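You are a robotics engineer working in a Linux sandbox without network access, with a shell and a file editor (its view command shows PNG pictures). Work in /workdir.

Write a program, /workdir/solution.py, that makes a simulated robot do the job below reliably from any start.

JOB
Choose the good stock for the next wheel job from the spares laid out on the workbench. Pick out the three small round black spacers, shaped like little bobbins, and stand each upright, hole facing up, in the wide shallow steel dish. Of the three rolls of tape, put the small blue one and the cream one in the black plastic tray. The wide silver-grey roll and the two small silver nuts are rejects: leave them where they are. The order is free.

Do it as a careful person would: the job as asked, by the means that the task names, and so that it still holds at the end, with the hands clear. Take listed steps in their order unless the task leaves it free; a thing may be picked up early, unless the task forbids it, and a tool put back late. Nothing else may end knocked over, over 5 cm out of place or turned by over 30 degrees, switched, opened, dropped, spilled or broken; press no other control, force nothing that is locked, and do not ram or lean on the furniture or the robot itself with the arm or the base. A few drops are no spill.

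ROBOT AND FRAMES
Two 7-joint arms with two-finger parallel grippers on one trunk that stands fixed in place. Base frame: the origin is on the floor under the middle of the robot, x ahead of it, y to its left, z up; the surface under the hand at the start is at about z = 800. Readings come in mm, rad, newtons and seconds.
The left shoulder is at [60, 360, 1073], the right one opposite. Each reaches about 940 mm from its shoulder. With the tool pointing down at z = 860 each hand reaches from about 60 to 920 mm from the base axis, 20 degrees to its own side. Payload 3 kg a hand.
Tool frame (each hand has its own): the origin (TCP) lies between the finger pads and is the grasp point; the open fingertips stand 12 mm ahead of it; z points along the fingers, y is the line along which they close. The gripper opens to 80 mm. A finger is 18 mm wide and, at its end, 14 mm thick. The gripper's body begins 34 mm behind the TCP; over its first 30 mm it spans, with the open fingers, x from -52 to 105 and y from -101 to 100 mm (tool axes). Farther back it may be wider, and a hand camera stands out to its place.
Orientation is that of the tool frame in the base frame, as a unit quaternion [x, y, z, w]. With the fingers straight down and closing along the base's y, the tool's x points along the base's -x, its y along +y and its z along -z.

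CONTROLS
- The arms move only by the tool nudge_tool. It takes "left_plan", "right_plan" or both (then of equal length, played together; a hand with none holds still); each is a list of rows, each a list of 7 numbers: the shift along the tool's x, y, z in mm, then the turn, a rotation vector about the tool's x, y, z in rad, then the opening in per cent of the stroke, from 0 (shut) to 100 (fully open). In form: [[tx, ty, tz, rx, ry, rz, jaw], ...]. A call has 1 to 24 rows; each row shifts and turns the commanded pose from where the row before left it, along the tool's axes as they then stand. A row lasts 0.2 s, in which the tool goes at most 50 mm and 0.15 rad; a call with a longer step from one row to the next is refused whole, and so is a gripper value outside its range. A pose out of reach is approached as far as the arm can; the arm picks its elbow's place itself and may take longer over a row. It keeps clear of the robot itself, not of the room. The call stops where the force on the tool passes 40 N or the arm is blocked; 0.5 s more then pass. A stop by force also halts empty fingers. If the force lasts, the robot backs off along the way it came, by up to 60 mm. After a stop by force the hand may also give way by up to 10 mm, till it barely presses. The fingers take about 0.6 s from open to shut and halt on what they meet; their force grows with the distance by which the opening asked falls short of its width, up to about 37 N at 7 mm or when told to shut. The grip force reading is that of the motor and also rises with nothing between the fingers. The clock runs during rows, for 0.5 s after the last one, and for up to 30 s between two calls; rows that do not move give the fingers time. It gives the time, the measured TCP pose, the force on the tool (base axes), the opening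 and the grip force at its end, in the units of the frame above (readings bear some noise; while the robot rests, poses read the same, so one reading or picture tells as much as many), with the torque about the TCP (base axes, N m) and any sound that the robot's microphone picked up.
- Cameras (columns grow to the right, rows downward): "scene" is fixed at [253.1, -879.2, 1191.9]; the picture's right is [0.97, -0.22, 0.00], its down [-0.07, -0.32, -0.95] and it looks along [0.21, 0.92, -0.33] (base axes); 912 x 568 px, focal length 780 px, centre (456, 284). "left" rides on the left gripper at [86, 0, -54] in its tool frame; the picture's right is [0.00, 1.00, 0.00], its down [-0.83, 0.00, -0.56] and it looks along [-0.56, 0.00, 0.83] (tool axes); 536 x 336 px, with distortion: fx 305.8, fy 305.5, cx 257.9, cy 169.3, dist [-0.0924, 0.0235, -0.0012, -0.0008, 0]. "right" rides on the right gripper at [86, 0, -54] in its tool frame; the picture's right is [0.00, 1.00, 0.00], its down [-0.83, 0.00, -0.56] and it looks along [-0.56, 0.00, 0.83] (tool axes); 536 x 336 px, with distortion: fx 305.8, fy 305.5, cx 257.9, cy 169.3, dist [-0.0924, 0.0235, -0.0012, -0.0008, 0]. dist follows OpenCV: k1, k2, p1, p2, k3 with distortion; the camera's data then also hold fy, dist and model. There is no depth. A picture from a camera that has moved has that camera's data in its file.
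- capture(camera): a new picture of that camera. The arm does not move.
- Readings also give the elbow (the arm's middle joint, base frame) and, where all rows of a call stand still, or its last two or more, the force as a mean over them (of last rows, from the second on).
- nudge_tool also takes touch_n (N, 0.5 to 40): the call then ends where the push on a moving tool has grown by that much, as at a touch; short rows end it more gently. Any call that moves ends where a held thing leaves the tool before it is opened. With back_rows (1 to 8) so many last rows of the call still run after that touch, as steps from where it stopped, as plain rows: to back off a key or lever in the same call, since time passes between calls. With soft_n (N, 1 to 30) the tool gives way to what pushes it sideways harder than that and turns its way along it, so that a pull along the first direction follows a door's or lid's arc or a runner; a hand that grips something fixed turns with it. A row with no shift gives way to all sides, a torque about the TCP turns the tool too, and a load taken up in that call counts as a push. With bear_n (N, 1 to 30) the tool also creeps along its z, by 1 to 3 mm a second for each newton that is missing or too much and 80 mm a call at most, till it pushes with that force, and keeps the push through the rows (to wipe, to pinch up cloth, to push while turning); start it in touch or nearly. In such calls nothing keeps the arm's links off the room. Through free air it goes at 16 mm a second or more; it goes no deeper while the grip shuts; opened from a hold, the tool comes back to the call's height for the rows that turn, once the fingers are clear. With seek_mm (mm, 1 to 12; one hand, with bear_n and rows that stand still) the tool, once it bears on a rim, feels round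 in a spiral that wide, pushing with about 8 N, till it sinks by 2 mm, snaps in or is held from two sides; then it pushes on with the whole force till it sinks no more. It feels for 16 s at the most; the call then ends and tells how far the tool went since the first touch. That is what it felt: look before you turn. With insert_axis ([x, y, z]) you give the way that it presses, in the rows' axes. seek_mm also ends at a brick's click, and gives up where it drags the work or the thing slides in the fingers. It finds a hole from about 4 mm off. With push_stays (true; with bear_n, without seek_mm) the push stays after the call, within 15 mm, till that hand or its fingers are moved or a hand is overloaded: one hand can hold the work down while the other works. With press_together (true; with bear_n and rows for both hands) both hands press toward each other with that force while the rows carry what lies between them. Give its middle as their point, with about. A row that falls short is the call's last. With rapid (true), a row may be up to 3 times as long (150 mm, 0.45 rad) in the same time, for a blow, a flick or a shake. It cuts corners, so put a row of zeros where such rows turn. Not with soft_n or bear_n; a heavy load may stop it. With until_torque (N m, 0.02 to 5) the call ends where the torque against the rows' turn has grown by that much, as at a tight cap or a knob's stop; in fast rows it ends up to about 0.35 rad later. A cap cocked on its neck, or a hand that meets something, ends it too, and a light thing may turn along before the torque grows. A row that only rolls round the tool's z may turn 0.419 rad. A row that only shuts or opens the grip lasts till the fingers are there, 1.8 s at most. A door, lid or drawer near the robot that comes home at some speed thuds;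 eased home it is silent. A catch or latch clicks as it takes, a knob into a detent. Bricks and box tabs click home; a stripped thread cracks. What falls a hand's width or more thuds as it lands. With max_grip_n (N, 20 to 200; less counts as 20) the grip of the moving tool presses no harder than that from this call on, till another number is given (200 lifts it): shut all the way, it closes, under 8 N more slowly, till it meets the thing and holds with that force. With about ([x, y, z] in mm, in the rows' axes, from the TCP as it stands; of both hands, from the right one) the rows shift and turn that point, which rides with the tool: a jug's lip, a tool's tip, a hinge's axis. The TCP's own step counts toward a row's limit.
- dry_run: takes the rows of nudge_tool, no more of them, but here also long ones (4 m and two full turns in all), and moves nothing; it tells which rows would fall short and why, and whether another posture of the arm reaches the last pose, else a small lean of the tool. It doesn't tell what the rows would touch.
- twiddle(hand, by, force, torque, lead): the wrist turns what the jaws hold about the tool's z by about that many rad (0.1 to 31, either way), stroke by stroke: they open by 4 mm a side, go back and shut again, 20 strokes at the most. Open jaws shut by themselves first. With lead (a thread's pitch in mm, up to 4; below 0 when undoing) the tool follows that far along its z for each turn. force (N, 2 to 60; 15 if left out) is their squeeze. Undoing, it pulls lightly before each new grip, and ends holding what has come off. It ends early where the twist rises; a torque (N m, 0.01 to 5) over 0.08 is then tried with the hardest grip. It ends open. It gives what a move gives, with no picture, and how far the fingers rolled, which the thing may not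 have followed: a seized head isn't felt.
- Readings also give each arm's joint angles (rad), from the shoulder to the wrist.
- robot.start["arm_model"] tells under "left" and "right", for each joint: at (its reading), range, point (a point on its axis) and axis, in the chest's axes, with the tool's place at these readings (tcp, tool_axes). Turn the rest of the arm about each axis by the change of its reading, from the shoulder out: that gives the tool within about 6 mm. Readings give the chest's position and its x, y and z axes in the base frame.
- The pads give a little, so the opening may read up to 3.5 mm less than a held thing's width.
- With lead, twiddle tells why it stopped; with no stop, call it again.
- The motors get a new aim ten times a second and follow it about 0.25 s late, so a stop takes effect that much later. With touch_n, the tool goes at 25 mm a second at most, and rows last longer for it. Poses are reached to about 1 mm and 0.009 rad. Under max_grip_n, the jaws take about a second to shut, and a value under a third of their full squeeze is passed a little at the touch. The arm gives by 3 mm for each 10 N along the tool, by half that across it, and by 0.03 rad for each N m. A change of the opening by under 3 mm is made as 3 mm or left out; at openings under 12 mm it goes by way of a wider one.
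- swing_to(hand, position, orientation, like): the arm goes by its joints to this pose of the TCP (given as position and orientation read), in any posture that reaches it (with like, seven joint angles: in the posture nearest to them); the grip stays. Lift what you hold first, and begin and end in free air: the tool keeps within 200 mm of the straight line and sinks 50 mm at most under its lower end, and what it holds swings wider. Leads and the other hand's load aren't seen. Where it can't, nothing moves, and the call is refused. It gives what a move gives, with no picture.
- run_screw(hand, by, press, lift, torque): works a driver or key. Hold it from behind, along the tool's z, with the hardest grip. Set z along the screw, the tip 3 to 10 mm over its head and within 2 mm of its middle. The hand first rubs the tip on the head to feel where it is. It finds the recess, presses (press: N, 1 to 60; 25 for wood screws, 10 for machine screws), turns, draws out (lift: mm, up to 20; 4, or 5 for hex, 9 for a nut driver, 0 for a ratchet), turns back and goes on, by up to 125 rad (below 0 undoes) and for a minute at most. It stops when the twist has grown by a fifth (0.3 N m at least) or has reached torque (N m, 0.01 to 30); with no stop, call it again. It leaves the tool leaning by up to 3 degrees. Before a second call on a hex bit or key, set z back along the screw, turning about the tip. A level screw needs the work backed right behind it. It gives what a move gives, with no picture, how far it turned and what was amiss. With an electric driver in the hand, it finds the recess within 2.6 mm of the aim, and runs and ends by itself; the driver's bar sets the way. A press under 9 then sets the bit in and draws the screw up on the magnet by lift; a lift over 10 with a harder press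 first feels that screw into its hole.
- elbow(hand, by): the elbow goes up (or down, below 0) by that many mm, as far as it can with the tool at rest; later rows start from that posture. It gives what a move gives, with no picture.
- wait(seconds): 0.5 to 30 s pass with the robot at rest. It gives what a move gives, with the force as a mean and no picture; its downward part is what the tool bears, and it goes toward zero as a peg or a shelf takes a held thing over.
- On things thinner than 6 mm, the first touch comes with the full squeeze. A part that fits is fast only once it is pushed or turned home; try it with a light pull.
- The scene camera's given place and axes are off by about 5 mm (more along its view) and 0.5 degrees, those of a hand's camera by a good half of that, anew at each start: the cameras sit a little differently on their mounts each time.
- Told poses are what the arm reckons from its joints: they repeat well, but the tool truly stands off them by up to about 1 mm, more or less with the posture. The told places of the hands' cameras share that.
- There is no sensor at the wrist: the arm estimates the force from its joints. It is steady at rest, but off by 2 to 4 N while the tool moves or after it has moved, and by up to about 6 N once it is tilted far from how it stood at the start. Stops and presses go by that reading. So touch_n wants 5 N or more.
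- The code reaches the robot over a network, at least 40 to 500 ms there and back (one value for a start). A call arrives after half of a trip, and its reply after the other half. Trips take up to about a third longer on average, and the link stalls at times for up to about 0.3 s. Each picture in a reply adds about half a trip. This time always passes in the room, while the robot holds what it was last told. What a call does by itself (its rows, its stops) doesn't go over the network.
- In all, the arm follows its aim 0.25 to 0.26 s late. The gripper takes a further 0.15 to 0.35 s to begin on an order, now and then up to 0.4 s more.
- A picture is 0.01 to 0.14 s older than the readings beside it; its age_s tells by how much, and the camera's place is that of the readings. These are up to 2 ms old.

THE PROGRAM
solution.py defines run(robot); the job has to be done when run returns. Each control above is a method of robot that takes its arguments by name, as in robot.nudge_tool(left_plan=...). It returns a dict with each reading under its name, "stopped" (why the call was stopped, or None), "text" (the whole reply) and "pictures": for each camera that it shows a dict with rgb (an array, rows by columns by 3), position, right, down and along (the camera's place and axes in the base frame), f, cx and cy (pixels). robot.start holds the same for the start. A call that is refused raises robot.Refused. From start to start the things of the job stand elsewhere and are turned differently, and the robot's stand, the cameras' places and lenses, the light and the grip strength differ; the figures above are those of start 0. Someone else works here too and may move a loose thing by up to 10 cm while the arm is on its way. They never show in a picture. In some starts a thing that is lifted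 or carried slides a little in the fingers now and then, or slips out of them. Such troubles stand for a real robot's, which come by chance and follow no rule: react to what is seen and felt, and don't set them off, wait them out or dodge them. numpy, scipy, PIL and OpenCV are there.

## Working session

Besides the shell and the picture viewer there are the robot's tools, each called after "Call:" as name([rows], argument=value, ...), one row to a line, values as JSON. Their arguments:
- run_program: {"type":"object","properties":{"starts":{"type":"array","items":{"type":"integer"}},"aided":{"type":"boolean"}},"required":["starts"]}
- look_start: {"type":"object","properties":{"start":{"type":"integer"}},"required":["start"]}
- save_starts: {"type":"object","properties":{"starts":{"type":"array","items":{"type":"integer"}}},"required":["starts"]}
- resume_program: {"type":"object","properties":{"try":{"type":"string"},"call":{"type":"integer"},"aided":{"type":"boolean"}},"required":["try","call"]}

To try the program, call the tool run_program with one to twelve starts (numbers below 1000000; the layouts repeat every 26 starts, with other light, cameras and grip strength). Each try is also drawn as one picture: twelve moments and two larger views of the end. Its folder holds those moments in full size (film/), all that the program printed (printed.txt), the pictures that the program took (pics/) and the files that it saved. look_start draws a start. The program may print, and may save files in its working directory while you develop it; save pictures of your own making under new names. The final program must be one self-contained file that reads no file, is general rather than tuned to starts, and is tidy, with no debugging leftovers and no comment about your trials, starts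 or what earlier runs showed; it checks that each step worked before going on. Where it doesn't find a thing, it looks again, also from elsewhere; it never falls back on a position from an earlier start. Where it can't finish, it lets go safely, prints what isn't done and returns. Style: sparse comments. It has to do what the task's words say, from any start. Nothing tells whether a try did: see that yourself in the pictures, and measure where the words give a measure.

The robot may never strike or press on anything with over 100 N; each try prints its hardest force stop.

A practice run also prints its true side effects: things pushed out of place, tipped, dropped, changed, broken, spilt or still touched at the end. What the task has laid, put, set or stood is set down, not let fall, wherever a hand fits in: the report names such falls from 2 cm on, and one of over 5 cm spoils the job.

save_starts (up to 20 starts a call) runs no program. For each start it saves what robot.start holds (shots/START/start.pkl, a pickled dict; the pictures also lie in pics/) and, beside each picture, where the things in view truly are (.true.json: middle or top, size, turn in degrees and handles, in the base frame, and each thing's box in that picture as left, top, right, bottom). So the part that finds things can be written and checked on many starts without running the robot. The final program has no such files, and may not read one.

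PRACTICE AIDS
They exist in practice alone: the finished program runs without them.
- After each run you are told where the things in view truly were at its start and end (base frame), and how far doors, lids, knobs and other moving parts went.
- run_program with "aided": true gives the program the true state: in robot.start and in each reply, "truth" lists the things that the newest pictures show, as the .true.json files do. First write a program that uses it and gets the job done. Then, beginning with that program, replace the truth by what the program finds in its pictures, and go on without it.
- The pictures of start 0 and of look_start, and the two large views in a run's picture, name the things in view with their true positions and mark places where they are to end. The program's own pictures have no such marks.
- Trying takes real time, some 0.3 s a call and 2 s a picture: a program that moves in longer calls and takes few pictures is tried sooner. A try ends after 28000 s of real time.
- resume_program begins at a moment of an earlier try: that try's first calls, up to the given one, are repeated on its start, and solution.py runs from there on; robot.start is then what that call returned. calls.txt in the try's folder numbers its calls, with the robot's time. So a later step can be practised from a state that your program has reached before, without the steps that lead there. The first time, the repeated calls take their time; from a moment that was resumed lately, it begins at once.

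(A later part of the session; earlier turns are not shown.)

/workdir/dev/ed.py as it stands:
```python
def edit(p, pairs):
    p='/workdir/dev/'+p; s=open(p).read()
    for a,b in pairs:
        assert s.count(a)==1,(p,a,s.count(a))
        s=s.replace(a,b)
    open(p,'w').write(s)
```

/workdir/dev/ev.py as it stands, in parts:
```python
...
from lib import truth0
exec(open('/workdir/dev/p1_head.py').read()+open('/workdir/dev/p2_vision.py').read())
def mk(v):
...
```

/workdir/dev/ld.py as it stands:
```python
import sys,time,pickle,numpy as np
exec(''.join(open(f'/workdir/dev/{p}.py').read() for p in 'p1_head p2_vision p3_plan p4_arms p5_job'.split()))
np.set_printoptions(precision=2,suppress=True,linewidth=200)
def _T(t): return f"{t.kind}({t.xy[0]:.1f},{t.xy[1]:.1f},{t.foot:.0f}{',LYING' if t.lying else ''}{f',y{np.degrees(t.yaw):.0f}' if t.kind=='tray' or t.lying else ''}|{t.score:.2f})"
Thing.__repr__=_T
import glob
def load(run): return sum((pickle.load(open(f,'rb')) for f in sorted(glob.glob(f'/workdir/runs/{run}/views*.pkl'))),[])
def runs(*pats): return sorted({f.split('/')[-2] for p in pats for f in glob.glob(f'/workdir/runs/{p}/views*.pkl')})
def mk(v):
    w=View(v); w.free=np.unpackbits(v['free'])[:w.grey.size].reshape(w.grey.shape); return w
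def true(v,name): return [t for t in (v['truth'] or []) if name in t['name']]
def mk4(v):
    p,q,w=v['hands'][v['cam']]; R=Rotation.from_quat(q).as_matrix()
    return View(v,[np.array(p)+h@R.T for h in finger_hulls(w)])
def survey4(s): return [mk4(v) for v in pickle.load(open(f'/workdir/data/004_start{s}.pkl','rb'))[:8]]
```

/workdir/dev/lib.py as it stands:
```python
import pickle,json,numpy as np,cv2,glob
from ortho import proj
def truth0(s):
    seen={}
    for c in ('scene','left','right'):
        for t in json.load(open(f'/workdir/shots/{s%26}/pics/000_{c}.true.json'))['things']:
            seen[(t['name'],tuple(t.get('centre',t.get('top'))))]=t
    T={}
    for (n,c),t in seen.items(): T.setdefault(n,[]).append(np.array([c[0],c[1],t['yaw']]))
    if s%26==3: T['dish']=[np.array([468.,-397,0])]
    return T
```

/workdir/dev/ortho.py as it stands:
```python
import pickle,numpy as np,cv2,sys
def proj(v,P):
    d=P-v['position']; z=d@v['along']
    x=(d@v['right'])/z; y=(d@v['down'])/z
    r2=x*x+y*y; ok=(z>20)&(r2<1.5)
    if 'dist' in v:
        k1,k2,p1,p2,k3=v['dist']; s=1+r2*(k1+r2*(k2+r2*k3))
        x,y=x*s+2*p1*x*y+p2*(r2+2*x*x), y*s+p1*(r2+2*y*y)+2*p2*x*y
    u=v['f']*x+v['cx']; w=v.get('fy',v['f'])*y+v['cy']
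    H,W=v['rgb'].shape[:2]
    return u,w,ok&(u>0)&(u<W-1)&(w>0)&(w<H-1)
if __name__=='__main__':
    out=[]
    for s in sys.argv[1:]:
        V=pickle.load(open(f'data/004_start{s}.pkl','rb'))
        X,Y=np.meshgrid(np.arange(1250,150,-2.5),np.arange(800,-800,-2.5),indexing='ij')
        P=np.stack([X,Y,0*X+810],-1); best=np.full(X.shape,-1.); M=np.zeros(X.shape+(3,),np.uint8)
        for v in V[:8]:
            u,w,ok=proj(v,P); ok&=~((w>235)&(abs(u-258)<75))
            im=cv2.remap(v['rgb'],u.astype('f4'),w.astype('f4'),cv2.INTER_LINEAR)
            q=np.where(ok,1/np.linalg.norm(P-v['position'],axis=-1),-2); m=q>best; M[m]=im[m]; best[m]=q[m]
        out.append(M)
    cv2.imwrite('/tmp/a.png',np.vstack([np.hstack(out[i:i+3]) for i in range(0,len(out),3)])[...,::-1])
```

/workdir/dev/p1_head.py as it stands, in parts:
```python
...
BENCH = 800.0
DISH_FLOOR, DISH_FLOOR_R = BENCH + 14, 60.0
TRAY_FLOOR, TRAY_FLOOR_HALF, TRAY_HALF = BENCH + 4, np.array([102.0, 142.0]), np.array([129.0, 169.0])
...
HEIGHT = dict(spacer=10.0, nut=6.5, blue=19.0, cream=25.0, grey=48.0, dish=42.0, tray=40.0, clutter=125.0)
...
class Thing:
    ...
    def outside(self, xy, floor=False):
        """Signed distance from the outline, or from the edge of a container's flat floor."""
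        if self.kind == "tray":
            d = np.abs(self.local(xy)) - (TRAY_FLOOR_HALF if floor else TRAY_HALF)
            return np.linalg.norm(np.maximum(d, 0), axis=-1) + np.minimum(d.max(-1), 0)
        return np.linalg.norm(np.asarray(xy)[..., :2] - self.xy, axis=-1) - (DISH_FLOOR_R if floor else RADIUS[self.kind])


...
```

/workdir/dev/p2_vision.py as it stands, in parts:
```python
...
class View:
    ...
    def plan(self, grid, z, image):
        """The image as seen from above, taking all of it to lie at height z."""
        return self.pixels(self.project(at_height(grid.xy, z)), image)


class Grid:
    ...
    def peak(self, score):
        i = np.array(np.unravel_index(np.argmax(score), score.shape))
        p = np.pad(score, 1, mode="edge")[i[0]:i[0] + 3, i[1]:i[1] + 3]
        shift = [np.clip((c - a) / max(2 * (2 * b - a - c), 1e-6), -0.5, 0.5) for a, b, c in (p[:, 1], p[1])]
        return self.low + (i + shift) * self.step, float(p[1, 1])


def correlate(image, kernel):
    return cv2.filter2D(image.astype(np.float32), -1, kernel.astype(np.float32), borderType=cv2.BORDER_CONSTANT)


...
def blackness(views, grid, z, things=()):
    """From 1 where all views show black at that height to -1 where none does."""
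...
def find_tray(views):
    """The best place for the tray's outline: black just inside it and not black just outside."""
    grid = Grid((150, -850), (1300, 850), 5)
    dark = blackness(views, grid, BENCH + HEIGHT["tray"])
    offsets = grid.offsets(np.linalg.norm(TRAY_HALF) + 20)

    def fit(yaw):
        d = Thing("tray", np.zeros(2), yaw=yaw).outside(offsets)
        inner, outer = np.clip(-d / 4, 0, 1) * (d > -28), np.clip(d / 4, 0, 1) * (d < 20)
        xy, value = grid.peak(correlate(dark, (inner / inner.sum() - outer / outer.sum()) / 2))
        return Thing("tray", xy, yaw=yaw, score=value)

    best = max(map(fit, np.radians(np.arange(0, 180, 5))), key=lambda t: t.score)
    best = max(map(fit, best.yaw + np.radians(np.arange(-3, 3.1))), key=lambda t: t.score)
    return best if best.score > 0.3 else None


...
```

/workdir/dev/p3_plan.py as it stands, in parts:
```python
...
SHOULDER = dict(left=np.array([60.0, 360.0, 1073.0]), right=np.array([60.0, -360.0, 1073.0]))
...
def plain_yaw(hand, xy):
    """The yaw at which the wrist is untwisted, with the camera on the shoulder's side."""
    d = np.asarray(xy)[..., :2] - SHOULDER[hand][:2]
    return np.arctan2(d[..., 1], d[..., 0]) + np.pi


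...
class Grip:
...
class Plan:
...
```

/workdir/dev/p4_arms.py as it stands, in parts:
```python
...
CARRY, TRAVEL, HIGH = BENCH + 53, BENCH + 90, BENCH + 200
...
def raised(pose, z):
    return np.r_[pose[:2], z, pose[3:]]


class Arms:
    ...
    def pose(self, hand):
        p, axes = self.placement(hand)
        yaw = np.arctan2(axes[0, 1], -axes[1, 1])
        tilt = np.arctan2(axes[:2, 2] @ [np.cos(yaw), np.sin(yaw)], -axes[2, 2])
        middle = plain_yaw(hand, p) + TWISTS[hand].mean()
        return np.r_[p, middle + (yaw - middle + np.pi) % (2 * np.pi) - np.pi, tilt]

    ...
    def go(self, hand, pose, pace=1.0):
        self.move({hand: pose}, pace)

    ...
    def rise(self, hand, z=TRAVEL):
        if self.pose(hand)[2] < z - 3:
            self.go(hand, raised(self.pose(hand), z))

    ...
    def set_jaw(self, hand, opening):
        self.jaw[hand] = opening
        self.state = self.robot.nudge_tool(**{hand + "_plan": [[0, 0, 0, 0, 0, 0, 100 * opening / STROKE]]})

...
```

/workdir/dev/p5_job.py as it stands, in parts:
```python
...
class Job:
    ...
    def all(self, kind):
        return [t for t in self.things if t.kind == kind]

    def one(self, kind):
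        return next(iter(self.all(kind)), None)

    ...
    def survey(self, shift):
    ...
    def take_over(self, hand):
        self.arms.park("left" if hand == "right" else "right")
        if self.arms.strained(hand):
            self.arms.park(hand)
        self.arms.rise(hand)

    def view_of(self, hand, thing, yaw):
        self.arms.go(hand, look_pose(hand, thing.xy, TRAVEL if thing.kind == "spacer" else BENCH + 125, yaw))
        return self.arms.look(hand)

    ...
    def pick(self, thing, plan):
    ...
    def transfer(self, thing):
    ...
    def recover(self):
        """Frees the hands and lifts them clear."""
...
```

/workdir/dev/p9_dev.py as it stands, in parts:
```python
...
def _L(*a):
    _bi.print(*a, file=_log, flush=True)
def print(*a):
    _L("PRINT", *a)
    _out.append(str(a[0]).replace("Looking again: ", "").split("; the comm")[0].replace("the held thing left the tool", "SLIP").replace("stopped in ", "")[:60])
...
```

View /tmp/plot.png

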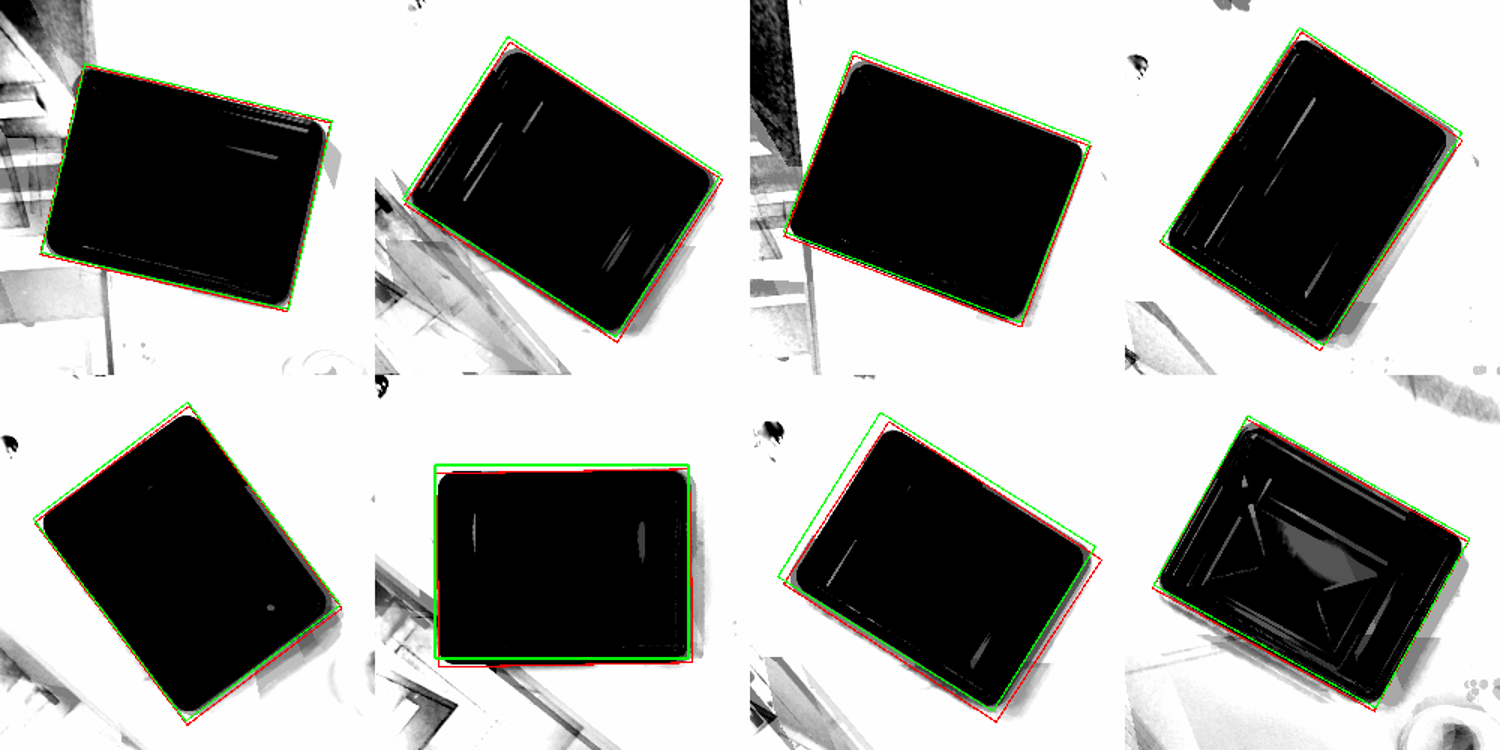

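```bash
cd /workdir; cat > /tmp/t.py <<'EOF'
exec(open('/workdir/dev/ld.py').read())
sys.path.insert(0,'/workdir/dev')
from lib import truth0
sets=[]
for run in runs('009*'):
    S=[v for v in load(run) if v['tag']=='survey']; T=[x for v in S for x in true(v,'parts tray')][0]
    sets.append(([mk(v) for v in S[-8:]],np.array(T['centre'][:2])))
for s in range(12):
    T=truth0(s)
    if 'tray' in T: sets.append((survey4(s),T['tray'][0][:2]))
def black(views, grid, z, power):
    dark, seen = 0, 0
    for view in views:
        value, free = view.plan(grid, z, view.log.max(2))
        free = free / (1 + ((grid.xy - view.origin[:2]) ** 2).sum(-1) / (view.origin[2] - z) ** 2) ** power
        limit = np.clip(np.percentile(view.grey[view.free > 0], 85) - 1.25, np.log(26), np.log(48))
        dark, seen = dark + free * np.clip(0.5 + (limit - value) / 0.4, 0, 1), seen + free
    return (2 * dark - seen) / np.maximum(seen, 1e-9)
def ft(dark,grid,shrink):
    offsets = grid.offsets(np.linalg.norm(TRAY_HALF) + 20)
    def fit(yaw):
        d = Thing("tray", np.zeros(2), yaw=yaw).outside(offsets)+shrink
        inner, outer = np.clip(-d / 4, 0, 1) * (d > -28), np.clip(d / 4, 0, 1) * (d < 20)
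        xy, value = grid.peak(correlate(dark, (inner / inner.sum() - outer / outer.sum()) / 2))
        return Thing("tray", xy, yaw=yaw, score=value)
    best = max(map(fit, np.radians(np.arange(0, 180, 5))), key=lambda t: t.score)
    return max(map(fit, best.yaw + np.radians(np.arange(-3, 3.1))), key=lambda t: t.score)
grid = Grid((150, -850), (1300, 850), 5)
for power,z in ((0,840),(3,840),(3,836)):
    D=[black(v,grid,z,power) for v,_ in sets]
    for sh in (0,3):
        R=[ft(d,grid,sh) for d in D]; E=np.array([r.xy-t for r,(_,t) in zip(R,sets)])
        print(power,z,sh,'mean',E.mean(0),'max',np.linalg.norm(E,axis=1).max().round(1),'minscore',min(r.score for r in R))
EOF
python3 /tmp/t.py
```

```text
0 840 0 mean [-6.16 -1.74] max 16.0 minscore 0.6961883902549744
0 840 3 mean [-5.14 -1.08] max 14.3 minscore 0.6628708839416504
3 840 0 mean [-6.03 -0.92] max 15.4 minscore 0.7202797532081604
3 840 3 mean [-5.2  -0.71] max 14.2 minscore 0.6741415858268738
3 836 0 mean [-3.15  0.43] max 10.3 minscore 0.7204429507255554
3 836 3 mean [-2.6   0.39] max 9.8 minscore 0.6678569316864014
```

```bash
cd /workdir; sed -i 's/for power,z in .*/for power,z in ((0,836),(0,833),(0,830),(1,833)):/; s/for sh in (0,3)/for sh in (0,)/' /tmp/t.py; python3 /tmp/t.py
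```

```text
0 836 0 mean [-3.11 -0.1 ] max 11.5 minscore 0.7112223505973816
0 833 0 mean [-1.28  1.24] max 8.0 minscore 0.7089574933052063
0 830 0 mean [0.58 2.24] max 6.6 minscore 0.6930866837501526
1 833 0 mean [-1.28  1.25] max 7.9 minscore 0.7147809863090515
```

```bash
cd /workdir; python3 - <<'EOF'
exec(open('/workdir/dev/ed.py').read())
edit('p2_vision.py',[('blackness(views, grid, BENCH + HEIGHT["tray"])','blackness(views, grid, BENCH + 0.8 * HEIGHT["tray"])')])
EOF
cat > dev/x_drop.py <<'EOF'


def run(robot):
    job = Job(robot); a = job.arms
    job.survey((0, 0))
    sp = job.all("spacer")[0]; h = "right"
    def refresh():
        job.arms.rise(h); job.view_of(h, Thing("dish", sp.xy), a.pose(h)[3])
        t = min((t for t in robot.truth if t["name"] == "hub spacer"), key=lambda t: np.linalg.norm(t["centre"][:2] - sp.xy))
        sp.xy = np.array(t["centre"][:2], float); return t
    others = job.others(sp)
    spots = Grid((450, -250), (700, 100), 20).xy.reshape(-1, 2)
    mid = spots[np.min([t.outside(spots) for t in others if t.kind != "nut" or t.score > .45], 0).argmax()]
    job.take_over(h); up = 0
    for k, (speed, tilt) in enumerate([(160, 0), (160, .35), (50, .35), (50, 0)] * 4):
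        try:
            t = refresh()
            g = Grip(h, "spacer", tilt); yaw = plain_yaw(h, mid) + 1.0
            d = np.r_[np.cos(k * 1.1), np.sin(k * 1.1), 0, 0, 0]
            job.pick(sp, Plan(0, g, np.r_[sp.xy, BENCH + g.height, yaw, tilt], None, None))
            a.go(h, raised(a.pose(h), CARRY + g.height))
            P = np.r_[mid, CARRY + g.height, yaw, tilt] + d * (np.array([-5, -4.5, -3.5, -2.5, -1.5, -.5, .5, 1.5, 2.5, 3.5, 4])[:, None] * speed * .2)
            a.go(h, P[0])
            rows = a.rows(h, P[1:])
            for r in rows[4:]: r[6] = 40.
            a.state = robot.nudge_tool(right_plan=rows); a.jaw[h] = 32.; job.held = None
            sp.xy = mid.copy(); t = refresh()
            _L("DROP", speed, tilt, "dir", round(np.degrees(k * 1.1) % 360), "tilt", t["tilt"], "along", round((sp.xy - mid) @ d[:2]), "across", round((sp.xy - mid) @ [-d[1], d[0]]))
            if 45 < t["tilt"] < 135:
                job.transfer(sp); t = refresh(); _L("RIGHTED", t["tilt"], "was", up)
            up = t["tilt"]
        except Trouble as e:
            _L("TROUBLE", e); sp.xy = a.pose(h)[:2]; job.held = None; a.set_jaw(h, 32); t = refresh(); _L("AFTER", t)
            if 45 < t["tilt"] < 135:
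                with suppress(Trouble): job.transfer(sp)
                t = refresh(); _L("RIGHTED", t["tilt"], "was", up)
            up = t["tilt"]
EOF
cat > dev/buildx.sh <<'EOF'
#!/bin/bash
cd /workdir/dev; cat p1_head.py p2_vision.py p3_plan.py p4_arms.py p5_job.py $1 p9_dev.py > ../solution.py
cd ..; python3 -c "import ast;ast.parse(open('solution.py').read())" && wc -l solution.py
EOF
bash dev/buildx.sh x_drop.py
```

```text
1166 solution.py
```

Call:
run_program(starts=[2], aided=true)

```text
start 2: the program ran to its end; ended at 499 s after 292 calls; force stops 0; side effects: spacer tipped; spacer was dropped, not set down; hub spacer was let fall 5 cm into its place; picture: runs/010_start2/film.png
truly, at the start (base frame, mm): hub spacer middle [513.0, 87.0, 805.0], turned 48.0 degrees; dish top [899.0, -432.0, 814.0], turned 104.0 degrees; hub spacer middle [641.0, -152.0, 805.0], turned 156.0 degrees; hub spacer middle [768.0, -122.0, 805.0], turned 17.0 degrees; insulating tape middle [594.0, -251.0, 809.0], turned 152.0 degrees; tray top [783.0, 314.0, 804.0], turned -33.0 degrees; masking tape middle [405.0, 74.0, 812.0], turned 49.0 degrees; duct tape middle [534.0, -74.0, 824.0], turned 103.0 degrees; spare eight mm nut middle [684.0, -52.0, 803.0], turned 62.0 degrees; spare eight mm nut middle [912.0, -58.0, 803.0], turned 107.0 degrees; parts tray middle [783.0, 314.0, 820.0], turned -33.0 degrees
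truly, at the end (base frame, mm):
```

```bash
cd /workdir; grep -E "^(DROP|RIGHTED|TROUBLE|AFTER|PLAN|LOOK)" runs/010_start2/log.txt | cut -c1-190
```

```text
DROP 160 0 dir 0 tilt 90 along 3 across -12
PLAN spacer(633.0,58.0,800|1.10) right tilt15 side0 rise0 rightsFalse c1.8 [633.    58.   815.72   6.56   0.26] [ 868.61 -428.71  829.72    6.02    0.26] dish(900.6,-432.7,800|0.69)
LOOK spacer(633.0,58.0,800|1.10) -> spacer(634.0,60.0,800,LYING,y140|0.82)
PLAN spacer(634.0,60.0,800,LYING,y140|1.10) right tilt-20 side0 rise0.0 rightsTrue c0.6 [636.25  58.14 816.15   5.59  -0.35] [619.96  56.94 816.57   5.34   0.82] None
RIGHTED 0 was 0
DROP 160 0.35 dir 63 tilt 0 along -12 across 1
DROP 50 0.35 dir 126 tilt 0 along -2 across -1
DROP 50 0 dir 189 tilt 90 along -26 across -4
PLAN spacer(655.0,78.0,800|1.10) right tilt15 side0 rise0 rightsFalse c1.8 [655.    78.   815.72   6.74   0.26] [ 868.61 -428.71  829.72    6.02    0.26] dish(900.6,-432.7,800|0.69)
LOOK spacer(655.0,78.0,800|1.10) -> spacer(655.9,80.2,800,LYING,y20|0.82)
PLAN spacer(655.9,80.2,800,LYING,y20|1.10) right tilt-20 side0 rise0.0 rightsTrue c1.3 [653.13  79.22 816.15   3.49  -0.35] [582.18  95.3  816.57   2.56   0.82] None
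RIGHTED 180 was 0
TROUBLE the right hand fell short
AFTER {'name': 'hub spacer', 'centre': [607.0, 168.0, 807.0], 'size': [16.0, 16.0, 10.0], 'yaw': 36.0, 'tilt': 90, 'foot_top_z': [797.0, 818.0]}
PLAN spacer(607.0,168.0,800|1.10) right tilt15 side0 rise0 rightsFalse c1.8 [607.   168.   815.72   6.88   0.26] [ 868.61 -428.71  829.72    6.02    0.26] dish(900.6,-432.7,800|0.69)
LOOK spacer(607.0,168.0,800|1.10) -> spacer(606.7,170.6,800,LYING,y130|0.83)
PLAN spacer(606.7,170.6,800,LYING,y130|1.10) right tilt-20 side0 rise0.0 rightsTrue c2.3 [608.56 168.33 816.15   5.41  -0.35] [569.29 106.4  816.57   5.44   0.82] None
RIGHTED 0 was 180
DROP 160 0.35 dir 315 tilt 90 along 11 across -9
PLAN spacer(631.0,56.0,800|1.10) right tilt15 side0 rise0 rightsFalse c1.8 [631.    56.   815.72   6.56   0.26] [ 868.61 -428.71  829.72    6.02    0.26] dish(900.6,-432.7,800|0.69)
LOOK spacer(631.0,56.0,800|1.10) -> spacer(632.0,58.5,800,LYING,y90|0.78)
PLAN spacer(632.0,58.5,800,LYING,y90|1.10) right tilt-20 side0 rise0.0 rightsTrue c0.5 [631.95  55.55 816.15   4.71  -0.35] [621.93  58.01 816.57   5.08   0.82] None
RIGHTED 0 was 0
DROP 50 0.35 dir 18 tilt 90 along 16 across -10
PLAN spacer(648.0,65.0,800|1.10) right tilt15 side0 rise0 rightsFalse c1.8 [648.    65.   815.72   6.73   0.26] [ 868.61 -428.71  829.72    6.02    0.26] dish(900.6,-432.7,800|0.69)
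LOOK spacer(648.0,65.0,800|1.10) -> spacer(648.3,67.6,800,LYING,y160|0.75)
PLAN spacer(648.3,67.6,800,LYING,y160|1.10) right tilt-20 side0 rise0.0 rightsTrue c0.7 [645.52  68.58 816.15   2.79  -0.35] [656.39  19.27 816.57   2.41   0.82] None
RIGHTED 180 was 0
DROP 50 0 dir 81 tilt 180 along -5 across -2
DROP 160 0 dir 144 tilt 0 along 105 across 55
TROUBLE the right hand fell short
AFTER {'name': 'hub spacer', 'centre': [513.0, 87.0, 805.0], 'size': [16.0, 16.0, 10.0], 'yaw': 48.0, 'tilt': 0, 'foot_top_z': [800.0, 810.0]}
TROUBLE the fingers missed the spacer
AFTER {'name': 'hub spacer', 'centre': [513.0, 87.0, 805.0], 'size': [16.0, 16.0, 10.0], 'yaw': 48.0, 'tilt': 0, 'foot_top_z': [800.0, 810.0]}
TROUBLE the fingers missed the spacer
AFTER {'name': 'hub spacer', 'centre': [513.0, 87.0, 805.0], 'size': [16.0, 16.0, 10.0], 'yaw': 48.0, 'tilt': 0, 'foot_top_z': [800.0, 810.0]}
TROUBLE the fingers missed the spacer
AFTER {'name': 'hub spacer', 'centre': [513.0, 87.0, 805.0], 'size': [16.0, 16.0, 10.0], 'yaw': 48.0, 'tilt': 0, 'foot_top_z': [800.0, 810.0]}
TROUBLE the fingers missed the spacer
AFTER {'name': 'hub spacer', 'centre': [513.0, 87.0, 805.0], 'size': [16.0, 16.0, 10.0], 'yaw': 48.0, 'tilt': 0, 'foot_top_z': [800.0, 810.0]}
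TROUBLE the fingers missed the spacer
AFTER {'name': 'hub spacer', 'centre': [513.0, 87.0, 805.0], 'size': [16.0, 16.0, 10.0], 'yaw': 48.0, 'tilt': 0, 'foot_top_z': [800.0, 810.0]}
TROUBLE the fingers missed the spacer
AFTER {'name': 'hub spacer', 'centre': [513.0, 87.0, 805.0], 'size': [16.0, 16.0, 10.0], 'yaw': 48.0, 'tilt': 0, 'foot_top_z': [800.0, 810.0]}
```

```bash
cd /workdir; grep -B4 -m3 "^TROUBLE" runs/010_start2/log.txt | sed -E 's/F\[[^]]*\]//' | cut -c1-260
```

```text
  #106 t193.1 r n3 [579.5, 97.8, 812.9] w32.2  Q[ 0.6  0.8  0.2  1.6 -0.2  0.8 -0.8] 8 
  #107 t194.6 r n1 [579.5, 97.9, 813.1] w14.3  Q[ 0.6  0.8  0.2  1.6 -0.2  0.8 -0.8]  
  #108 t196.1 r n4 [580.2, 97.5, 867.0] w14.3  Q[ 0.5  0.7  0.2  1.6 -0.2  0.9 -0.8]  
  #109 t198.1 r n8 [652.4, 189.5, 867.5] w14.3  Q[ 0.7  1.3  0.2  0.5 -0.2  1.3 -0.9]   right hand out of reach, approached as far as the arm can: row 5 (row 5: the arm is stretched; short by 11.0 mm and 0.0 rad)
TROUBLE the right hand fell short
--
  #219 t400.4 r n3 [513.0, 87.6, 815.7] w32.2  Q[ 1.1  0.8 -0.4  1.6 -0.   1.  -0.8] 8 
  #220 t401.7 r n1 [513.1, 87.6, 815.8] w14.7  Q[ 1.1  0.8 -0.4  1.6 -0.   1.  -0.8]  
  #221 t403.2 r n4 [513.8, 87.2, 869.8] w14.7  Q[ 1.1  0.7 -0.4  1.6 -0.   1.1 -0.8]  
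  #222 t405.5 r n11 [655.2, 117.6, 868.8] w14.7  Q[ 0.8  1.4 -0.3  0.4  0.   1.6 -0.9]   right hand out of reach, approached as far as the arm can: row 6 (row 6: the arm is stretched; short by 27.0 mm and 0.0 rad)
TROUBLE the right hand fell short
--
  #230 t418.1 r n6 [511.9, 87.0, 824.3] w31.7  Q[ 1.1  0.7 -0.3  1.6 -0.   1.  -0.8] 8 
  #231 t419.4 r n3 [513.3, 87.1, 816.5] w31.7  Q[ 1.1  0.8 -0.3  1.6 -0.   1.  -0.8] 8 
  #232 t420.7 r n1 [513.3, 87.1, 816.4] w0.0  Q[ 1.1  0.8 -0.3  1.6 -0.   1.  -0.8]  
  #233 t422.0 r n1 [513.3, 87.1, 816.4] w32.0  Q[ 1.1  0.8 -0.3  1.6 -0.   1.  -0.8]  
TROUBLE the fingers missed the spacer
```

```bash
cd /workdir; cat > dev/x_drop.py <<'EOF'


def run(robot):
    job = Job(robot); a = job.arms
    job.survey((0, 0))
    h = "right"; dish = job.one("dish")
    sp = min((s for s in job.all("spacer") if s.score > 1), key=lambda s: dish.outside(s.xy))
    indish = np.linalg.norm(dish.xy - SHOULDER[h][:2]) < 750
    def refresh():
        job.arms.rise(h); job.view_of(h, Thing("spacer", sp.xy), a.pose(h)[3])
        t = min((t for t in robot.truth if t["name"] == "hub spacer"), key=lambda t: np.linalg.norm(t["centre"][:2] - sp.xy))
        sp.xy = np.array(t["centre"][:2], float); sp.foot = DISH_FLOOR if t["centre"][2] > 815 else BENCH; return t
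    others = job.others(sp)
    spots = Grid((450, -350), (700, -100), 20).xy.reshape(-1, 2)
    mid = dish.xy if indish else spots[np.min([t.outside(spots) for t in others if t.kind != "nut" or t.score > .45], 0).argmax()]
    floor = DISH_FLOOR if indish else BENCH
    job.take_over(h); up = 0; t = refresh()
    for k, height in enumerate([36, 24] * 9 if indish else [12, 20, 28] * 8):
        try:
            g = Grip(h, "spacer", 0.26); yaw = plain_yaw(h, mid) + 1.5
            job.pick(sp, Plan(0, g, np.r_[sp.xy, sp.foot + g.height, yaw, g.tilt], None, None))
            P = np.r_[mid, floor + height + g.height, yaw, g.tilt]
            if np.linalg.norm(sp.xy - mid) > 30:
                a.go(h, raised(a.pose(h), CARRY + g.height)); a.go(h, raised(P, CARRY + g.height))
            a.go(h, P); a.set_jaw(h, 32.); job.held = None
            sp.xy = mid.copy(); t = refresh()
            _L("DROP", height, "turned", abs(t["tilt"] - up), "moved", np.round(sp.xy - mid))
        except Trouble as e:
            _L("TROUBLE", e); sp.xy = a.pose(h)[:2]; job.held = None; a.set_jaw(h, 32); t = refresh(); _L("AFTER", t)
        for _ in range(3):
            if 45 < t["tilt"] < 135:
                try: sp.lying = True; job.transfer(sp)
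                except Trouble as e: _L("TROUBLE", e); job.recover(); sp.xy = a.pose(h)[:2]
                t = refresh(); _L("RIGHTED", t["tilt"], "was", up)
        up = t["tilt"]; sp.lying = False
EOF
bash dev/buildx.sh x_drop.py
```

```text
1164 solution.py
```

Call:
run_program(starts=[2,10], aided=true)

```text
start 2: the program ran to its end; ended at 338 s after 236 calls; force stops 0; side effects: spacer on the floor; spacer was dropped, not set down; hub spacer was let fall 72 cm into its place; picture: runs/011_start2/film.png
truly, at the start (base frame, mm): hub spacer middle [513.0, 87.0, 805.0], turned 48.0 degrees; dish top [899.0, -432.0, 814.0], turned 104.0 degrees; hub spacer middle [641.0, -152.0, 805.0], turned 156.0 degrees; hub spacer middle [768.0, -122.0, 805.0], turned 17.0 degrees; insulating tape middle [594.0, -251.0, 809.0], turned 152.0 degrees; tray top [783.0, 314.0, 804.0], turned -33.0 degrees; masking tape middle [405.0, 74.0, 812.0], turned 49.0 degrees; duct tape middle [534.0, -74.0, 824.0], turned 103.0 degrees; spare eight mm nut middle [684.0, -52.0, 803.0], turned 62.0 degrees; spare eight mm nut middle [912.0, -58.0, 803.0], turned 107.0 degrees; parts tray middle [783.0, 314.0, 820.0], turned -33.0 degrees
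truly, at the end (base frame, mm): hub spacer middle [513.0, 87.0, 805.0], turned 48.0 degrees; hub spacer middle [641.0, -152.0, 805.0], turned 156.0 degrees; insulating tape middle [594.0, -251.0, 809.0], turned 152.0 degrees; tray top [783.0, 314.0, 804.0], turned -33.0 degrees; masking tape middle [405.0, 74.0, 812.0], turned 49.0 degrees; duct tape middle [534.0, -74.0, 824.0], turned 103.0 degrees; spare eight mm nut middle [684.0, -52.0, 803.0], turned 62.0 degrees; spare eight mm nut middle [912.0, -58.0, 803.0], turned 107.0 degrees

start 10: the program ran to its end; ended at 271 s after 202 calls; force stops 0; side effects: spacer tipped; picture: runs/011_start10/film.png
truly, at the start (base frame, mm): hub spacer middle [612.0, 91.0, 805.0], turned -48.0 degrees; dish top [737.0, -233.0, 814.0], turned 125.0 degrees; hub spacer middle [393.0, 185.0, 805.0], turned -36.0 degrees; hub spacer middle [600.0, -144.0, 805.0], turned -51.0 degrees; insulating tape middle [546.0, -100.0, 809.0], turned 134.0 degrees; tray top [715.0, 303.0, 804.0], turned 129.0 degrees; masking tape middle [307.0, 70.0, 812.0], turned 34.0 degrees; duct tape middle [442.0, -38.0, 824.0], turned -51.0 degrees; spare eight mm nut middle [405.0, 83.0, 803.0], turned 7.0 degrees; spare eight mm nut middle [593.0, -50.0, 803.0], turned 164.0 degrees; parts dish middle [737.0, -233.0, 821.0], turned 125.0 degrees; parts tray middle [715.0, 303.0, 820.0], turned 129.0 degrees
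truly, at the end (base frame, mm): hub spacer middle [612.0, 91.0, 805.0], turned -48.0 degrees; dish top [737.0, -233.0, 814.0], turned 125.0 degrees; hub spacer middle [393.0, 185.0, 805.0], turned -36.0 degrees; hub spacer middle [739.0, -233.0, 819.0], turned 53.0 degrees; insulating tape middle [546.0, -100.0, 809.0], turned 134.0 degrees; tray top [715.0, 303.0, 804.0], turned 129.0 degrees; masking tape middle [307.0, 70.0, 812.0], turned 34.0 degrees; duct tape middle [442.0, -38.0, 824.0], turned -51.0 degrees; spare eight mm nut middle [405.0, 83.0, 803.0], turned 7.0 degrees; spare eight mm nut middle [593.0, -50.0, 803.0], turned 164.0 degrees; parts dish middle [737.0, -233.0, 821.0], turned 125.0 degrees; wooden chock middle [1075.0, -386.0, 838.0], turned -60.0 degrees
```

```bash
cd /workdir; for s in 2 10; do echo == $s; grep -E "^(DROP|RIGHTED|TROUBLE|PLAN|LOOK)" runs/011_start$s/log.txt | cut -c1-170 | uniq -c | head -50; done; grep -m12 -E "^  #(1[7-9]|2[0-9]) " runs/011_start2/log.txt | cut -c1-60
```

```text
== 2
      1 DROP 12 turned 0 moved [0. 0.]
     23 TROUBLE the fingers missed the spacer
== 10
      1 DROP 36 turned 0 moved [1. 0.]
      1 DROP 24 turned 0 moved [-3.  2.]
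      1 DROP 36 turned 0 moved [ 1. -1.]
      1 DROP 24 turned 0 moved [-0.  0.]
      1 DROP 36 turned 0 moved [-2. -4.]
      1 DROP 24 turned 0 moved [-0.  0.]
      1 DROP 36 turned 0 moved [-0.  0.]
      1 DROP 24 turned 90 moved [9. 2.]
      1 PLAN spacer(747.0,-232.0,814,LYING,y0|1.10) right tilt-20 side0 rise0.0 rightsTrue c2.3 [ 749.91 -232.    830.15    6.28   -0.35] [645.53   7.32 816.57   5.26   0.82] Non
      1 LOOK spacer(747.0,-232.0,814,LYING,y0|1.10) -> spacer(746.7,-229.9,814,LYING,y10|0.83)
      1 PLAN spacer(746.7,-229.9,814,LYING,y10|1.10) right tilt-20 side0 rise0.0 rightsTrue c2.5 [ 749.56 -229.38  830.15    6.46   -0.35] [645.53   7.32 816.57   5.26   0.82] No
      1 RIGHTED 0 was 0
      1 DROP 36 turned 0 moved [1. 0.]
      1 DROP 24 turned 0 moved [1. 2.]
      1 DROP 36 turned 0 moved [-0.  0.]
      1 DROP 24 turned 0 moved [-0.  1.]
      1 DROP 36 turned 0 moved [-1. -1.]
      1 DROP 24 turned 0 moved [-0. -2.]
      1 DROP 36 turned 0 moved [-0.  0.]
      1 DROP 24 turned 0 moved [1. 0.]
      1 DROP 36 turned 180 moved [-16. -24.]
      1 DROP 24 turned 0 moved [1. 1.]
  #17 t32.3 r n13 [736.7, -88.5, 889.6] w0.0 F[0.2, -0.7, 1.
  #19 t35.5 r n11 [767.9, -122.5, 875.6] w32.0 F[0.2, 0.8, 1
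  #20 t38.2 r n6 [768.4, -121.7, 824.2] w32.0 F[0.7, 0.9, 2.
  #21 t39.5 r n3 [768.1, -122.1, 814.8] w32.0 F[0.2, -0.2, -
  #22 t40.7 r n1 [768.1, -122.1, 814.9] w14.0 F[-0.1, -0.3, 
  #23 t42.2 r n4 [767.8, -121.6, 868.7] w14.0 F[-0.5, 0.3, 1
  #24 t45.9 r n15 [450.7, -351.0, 869.9] w14.0 F[0.2, 1.4, -
  #25 t47.4 r n4 [449.4, -349.9, 827.9] w14.0 F[-0.5, -0.5, 
  #26 t48.6 r n1 [449.5, -349.9, 827.9] w32.2 F[-0.4, -0.5, 
  #27 t50.3 r n5 [450.4, -349.6, 890.1] w32.2 F[-0.9, -0.4, 
  #28 t51.8 r n4 [448.2, -307.1, 889.1] w32.2 F[0.4, 0.6, -0
```

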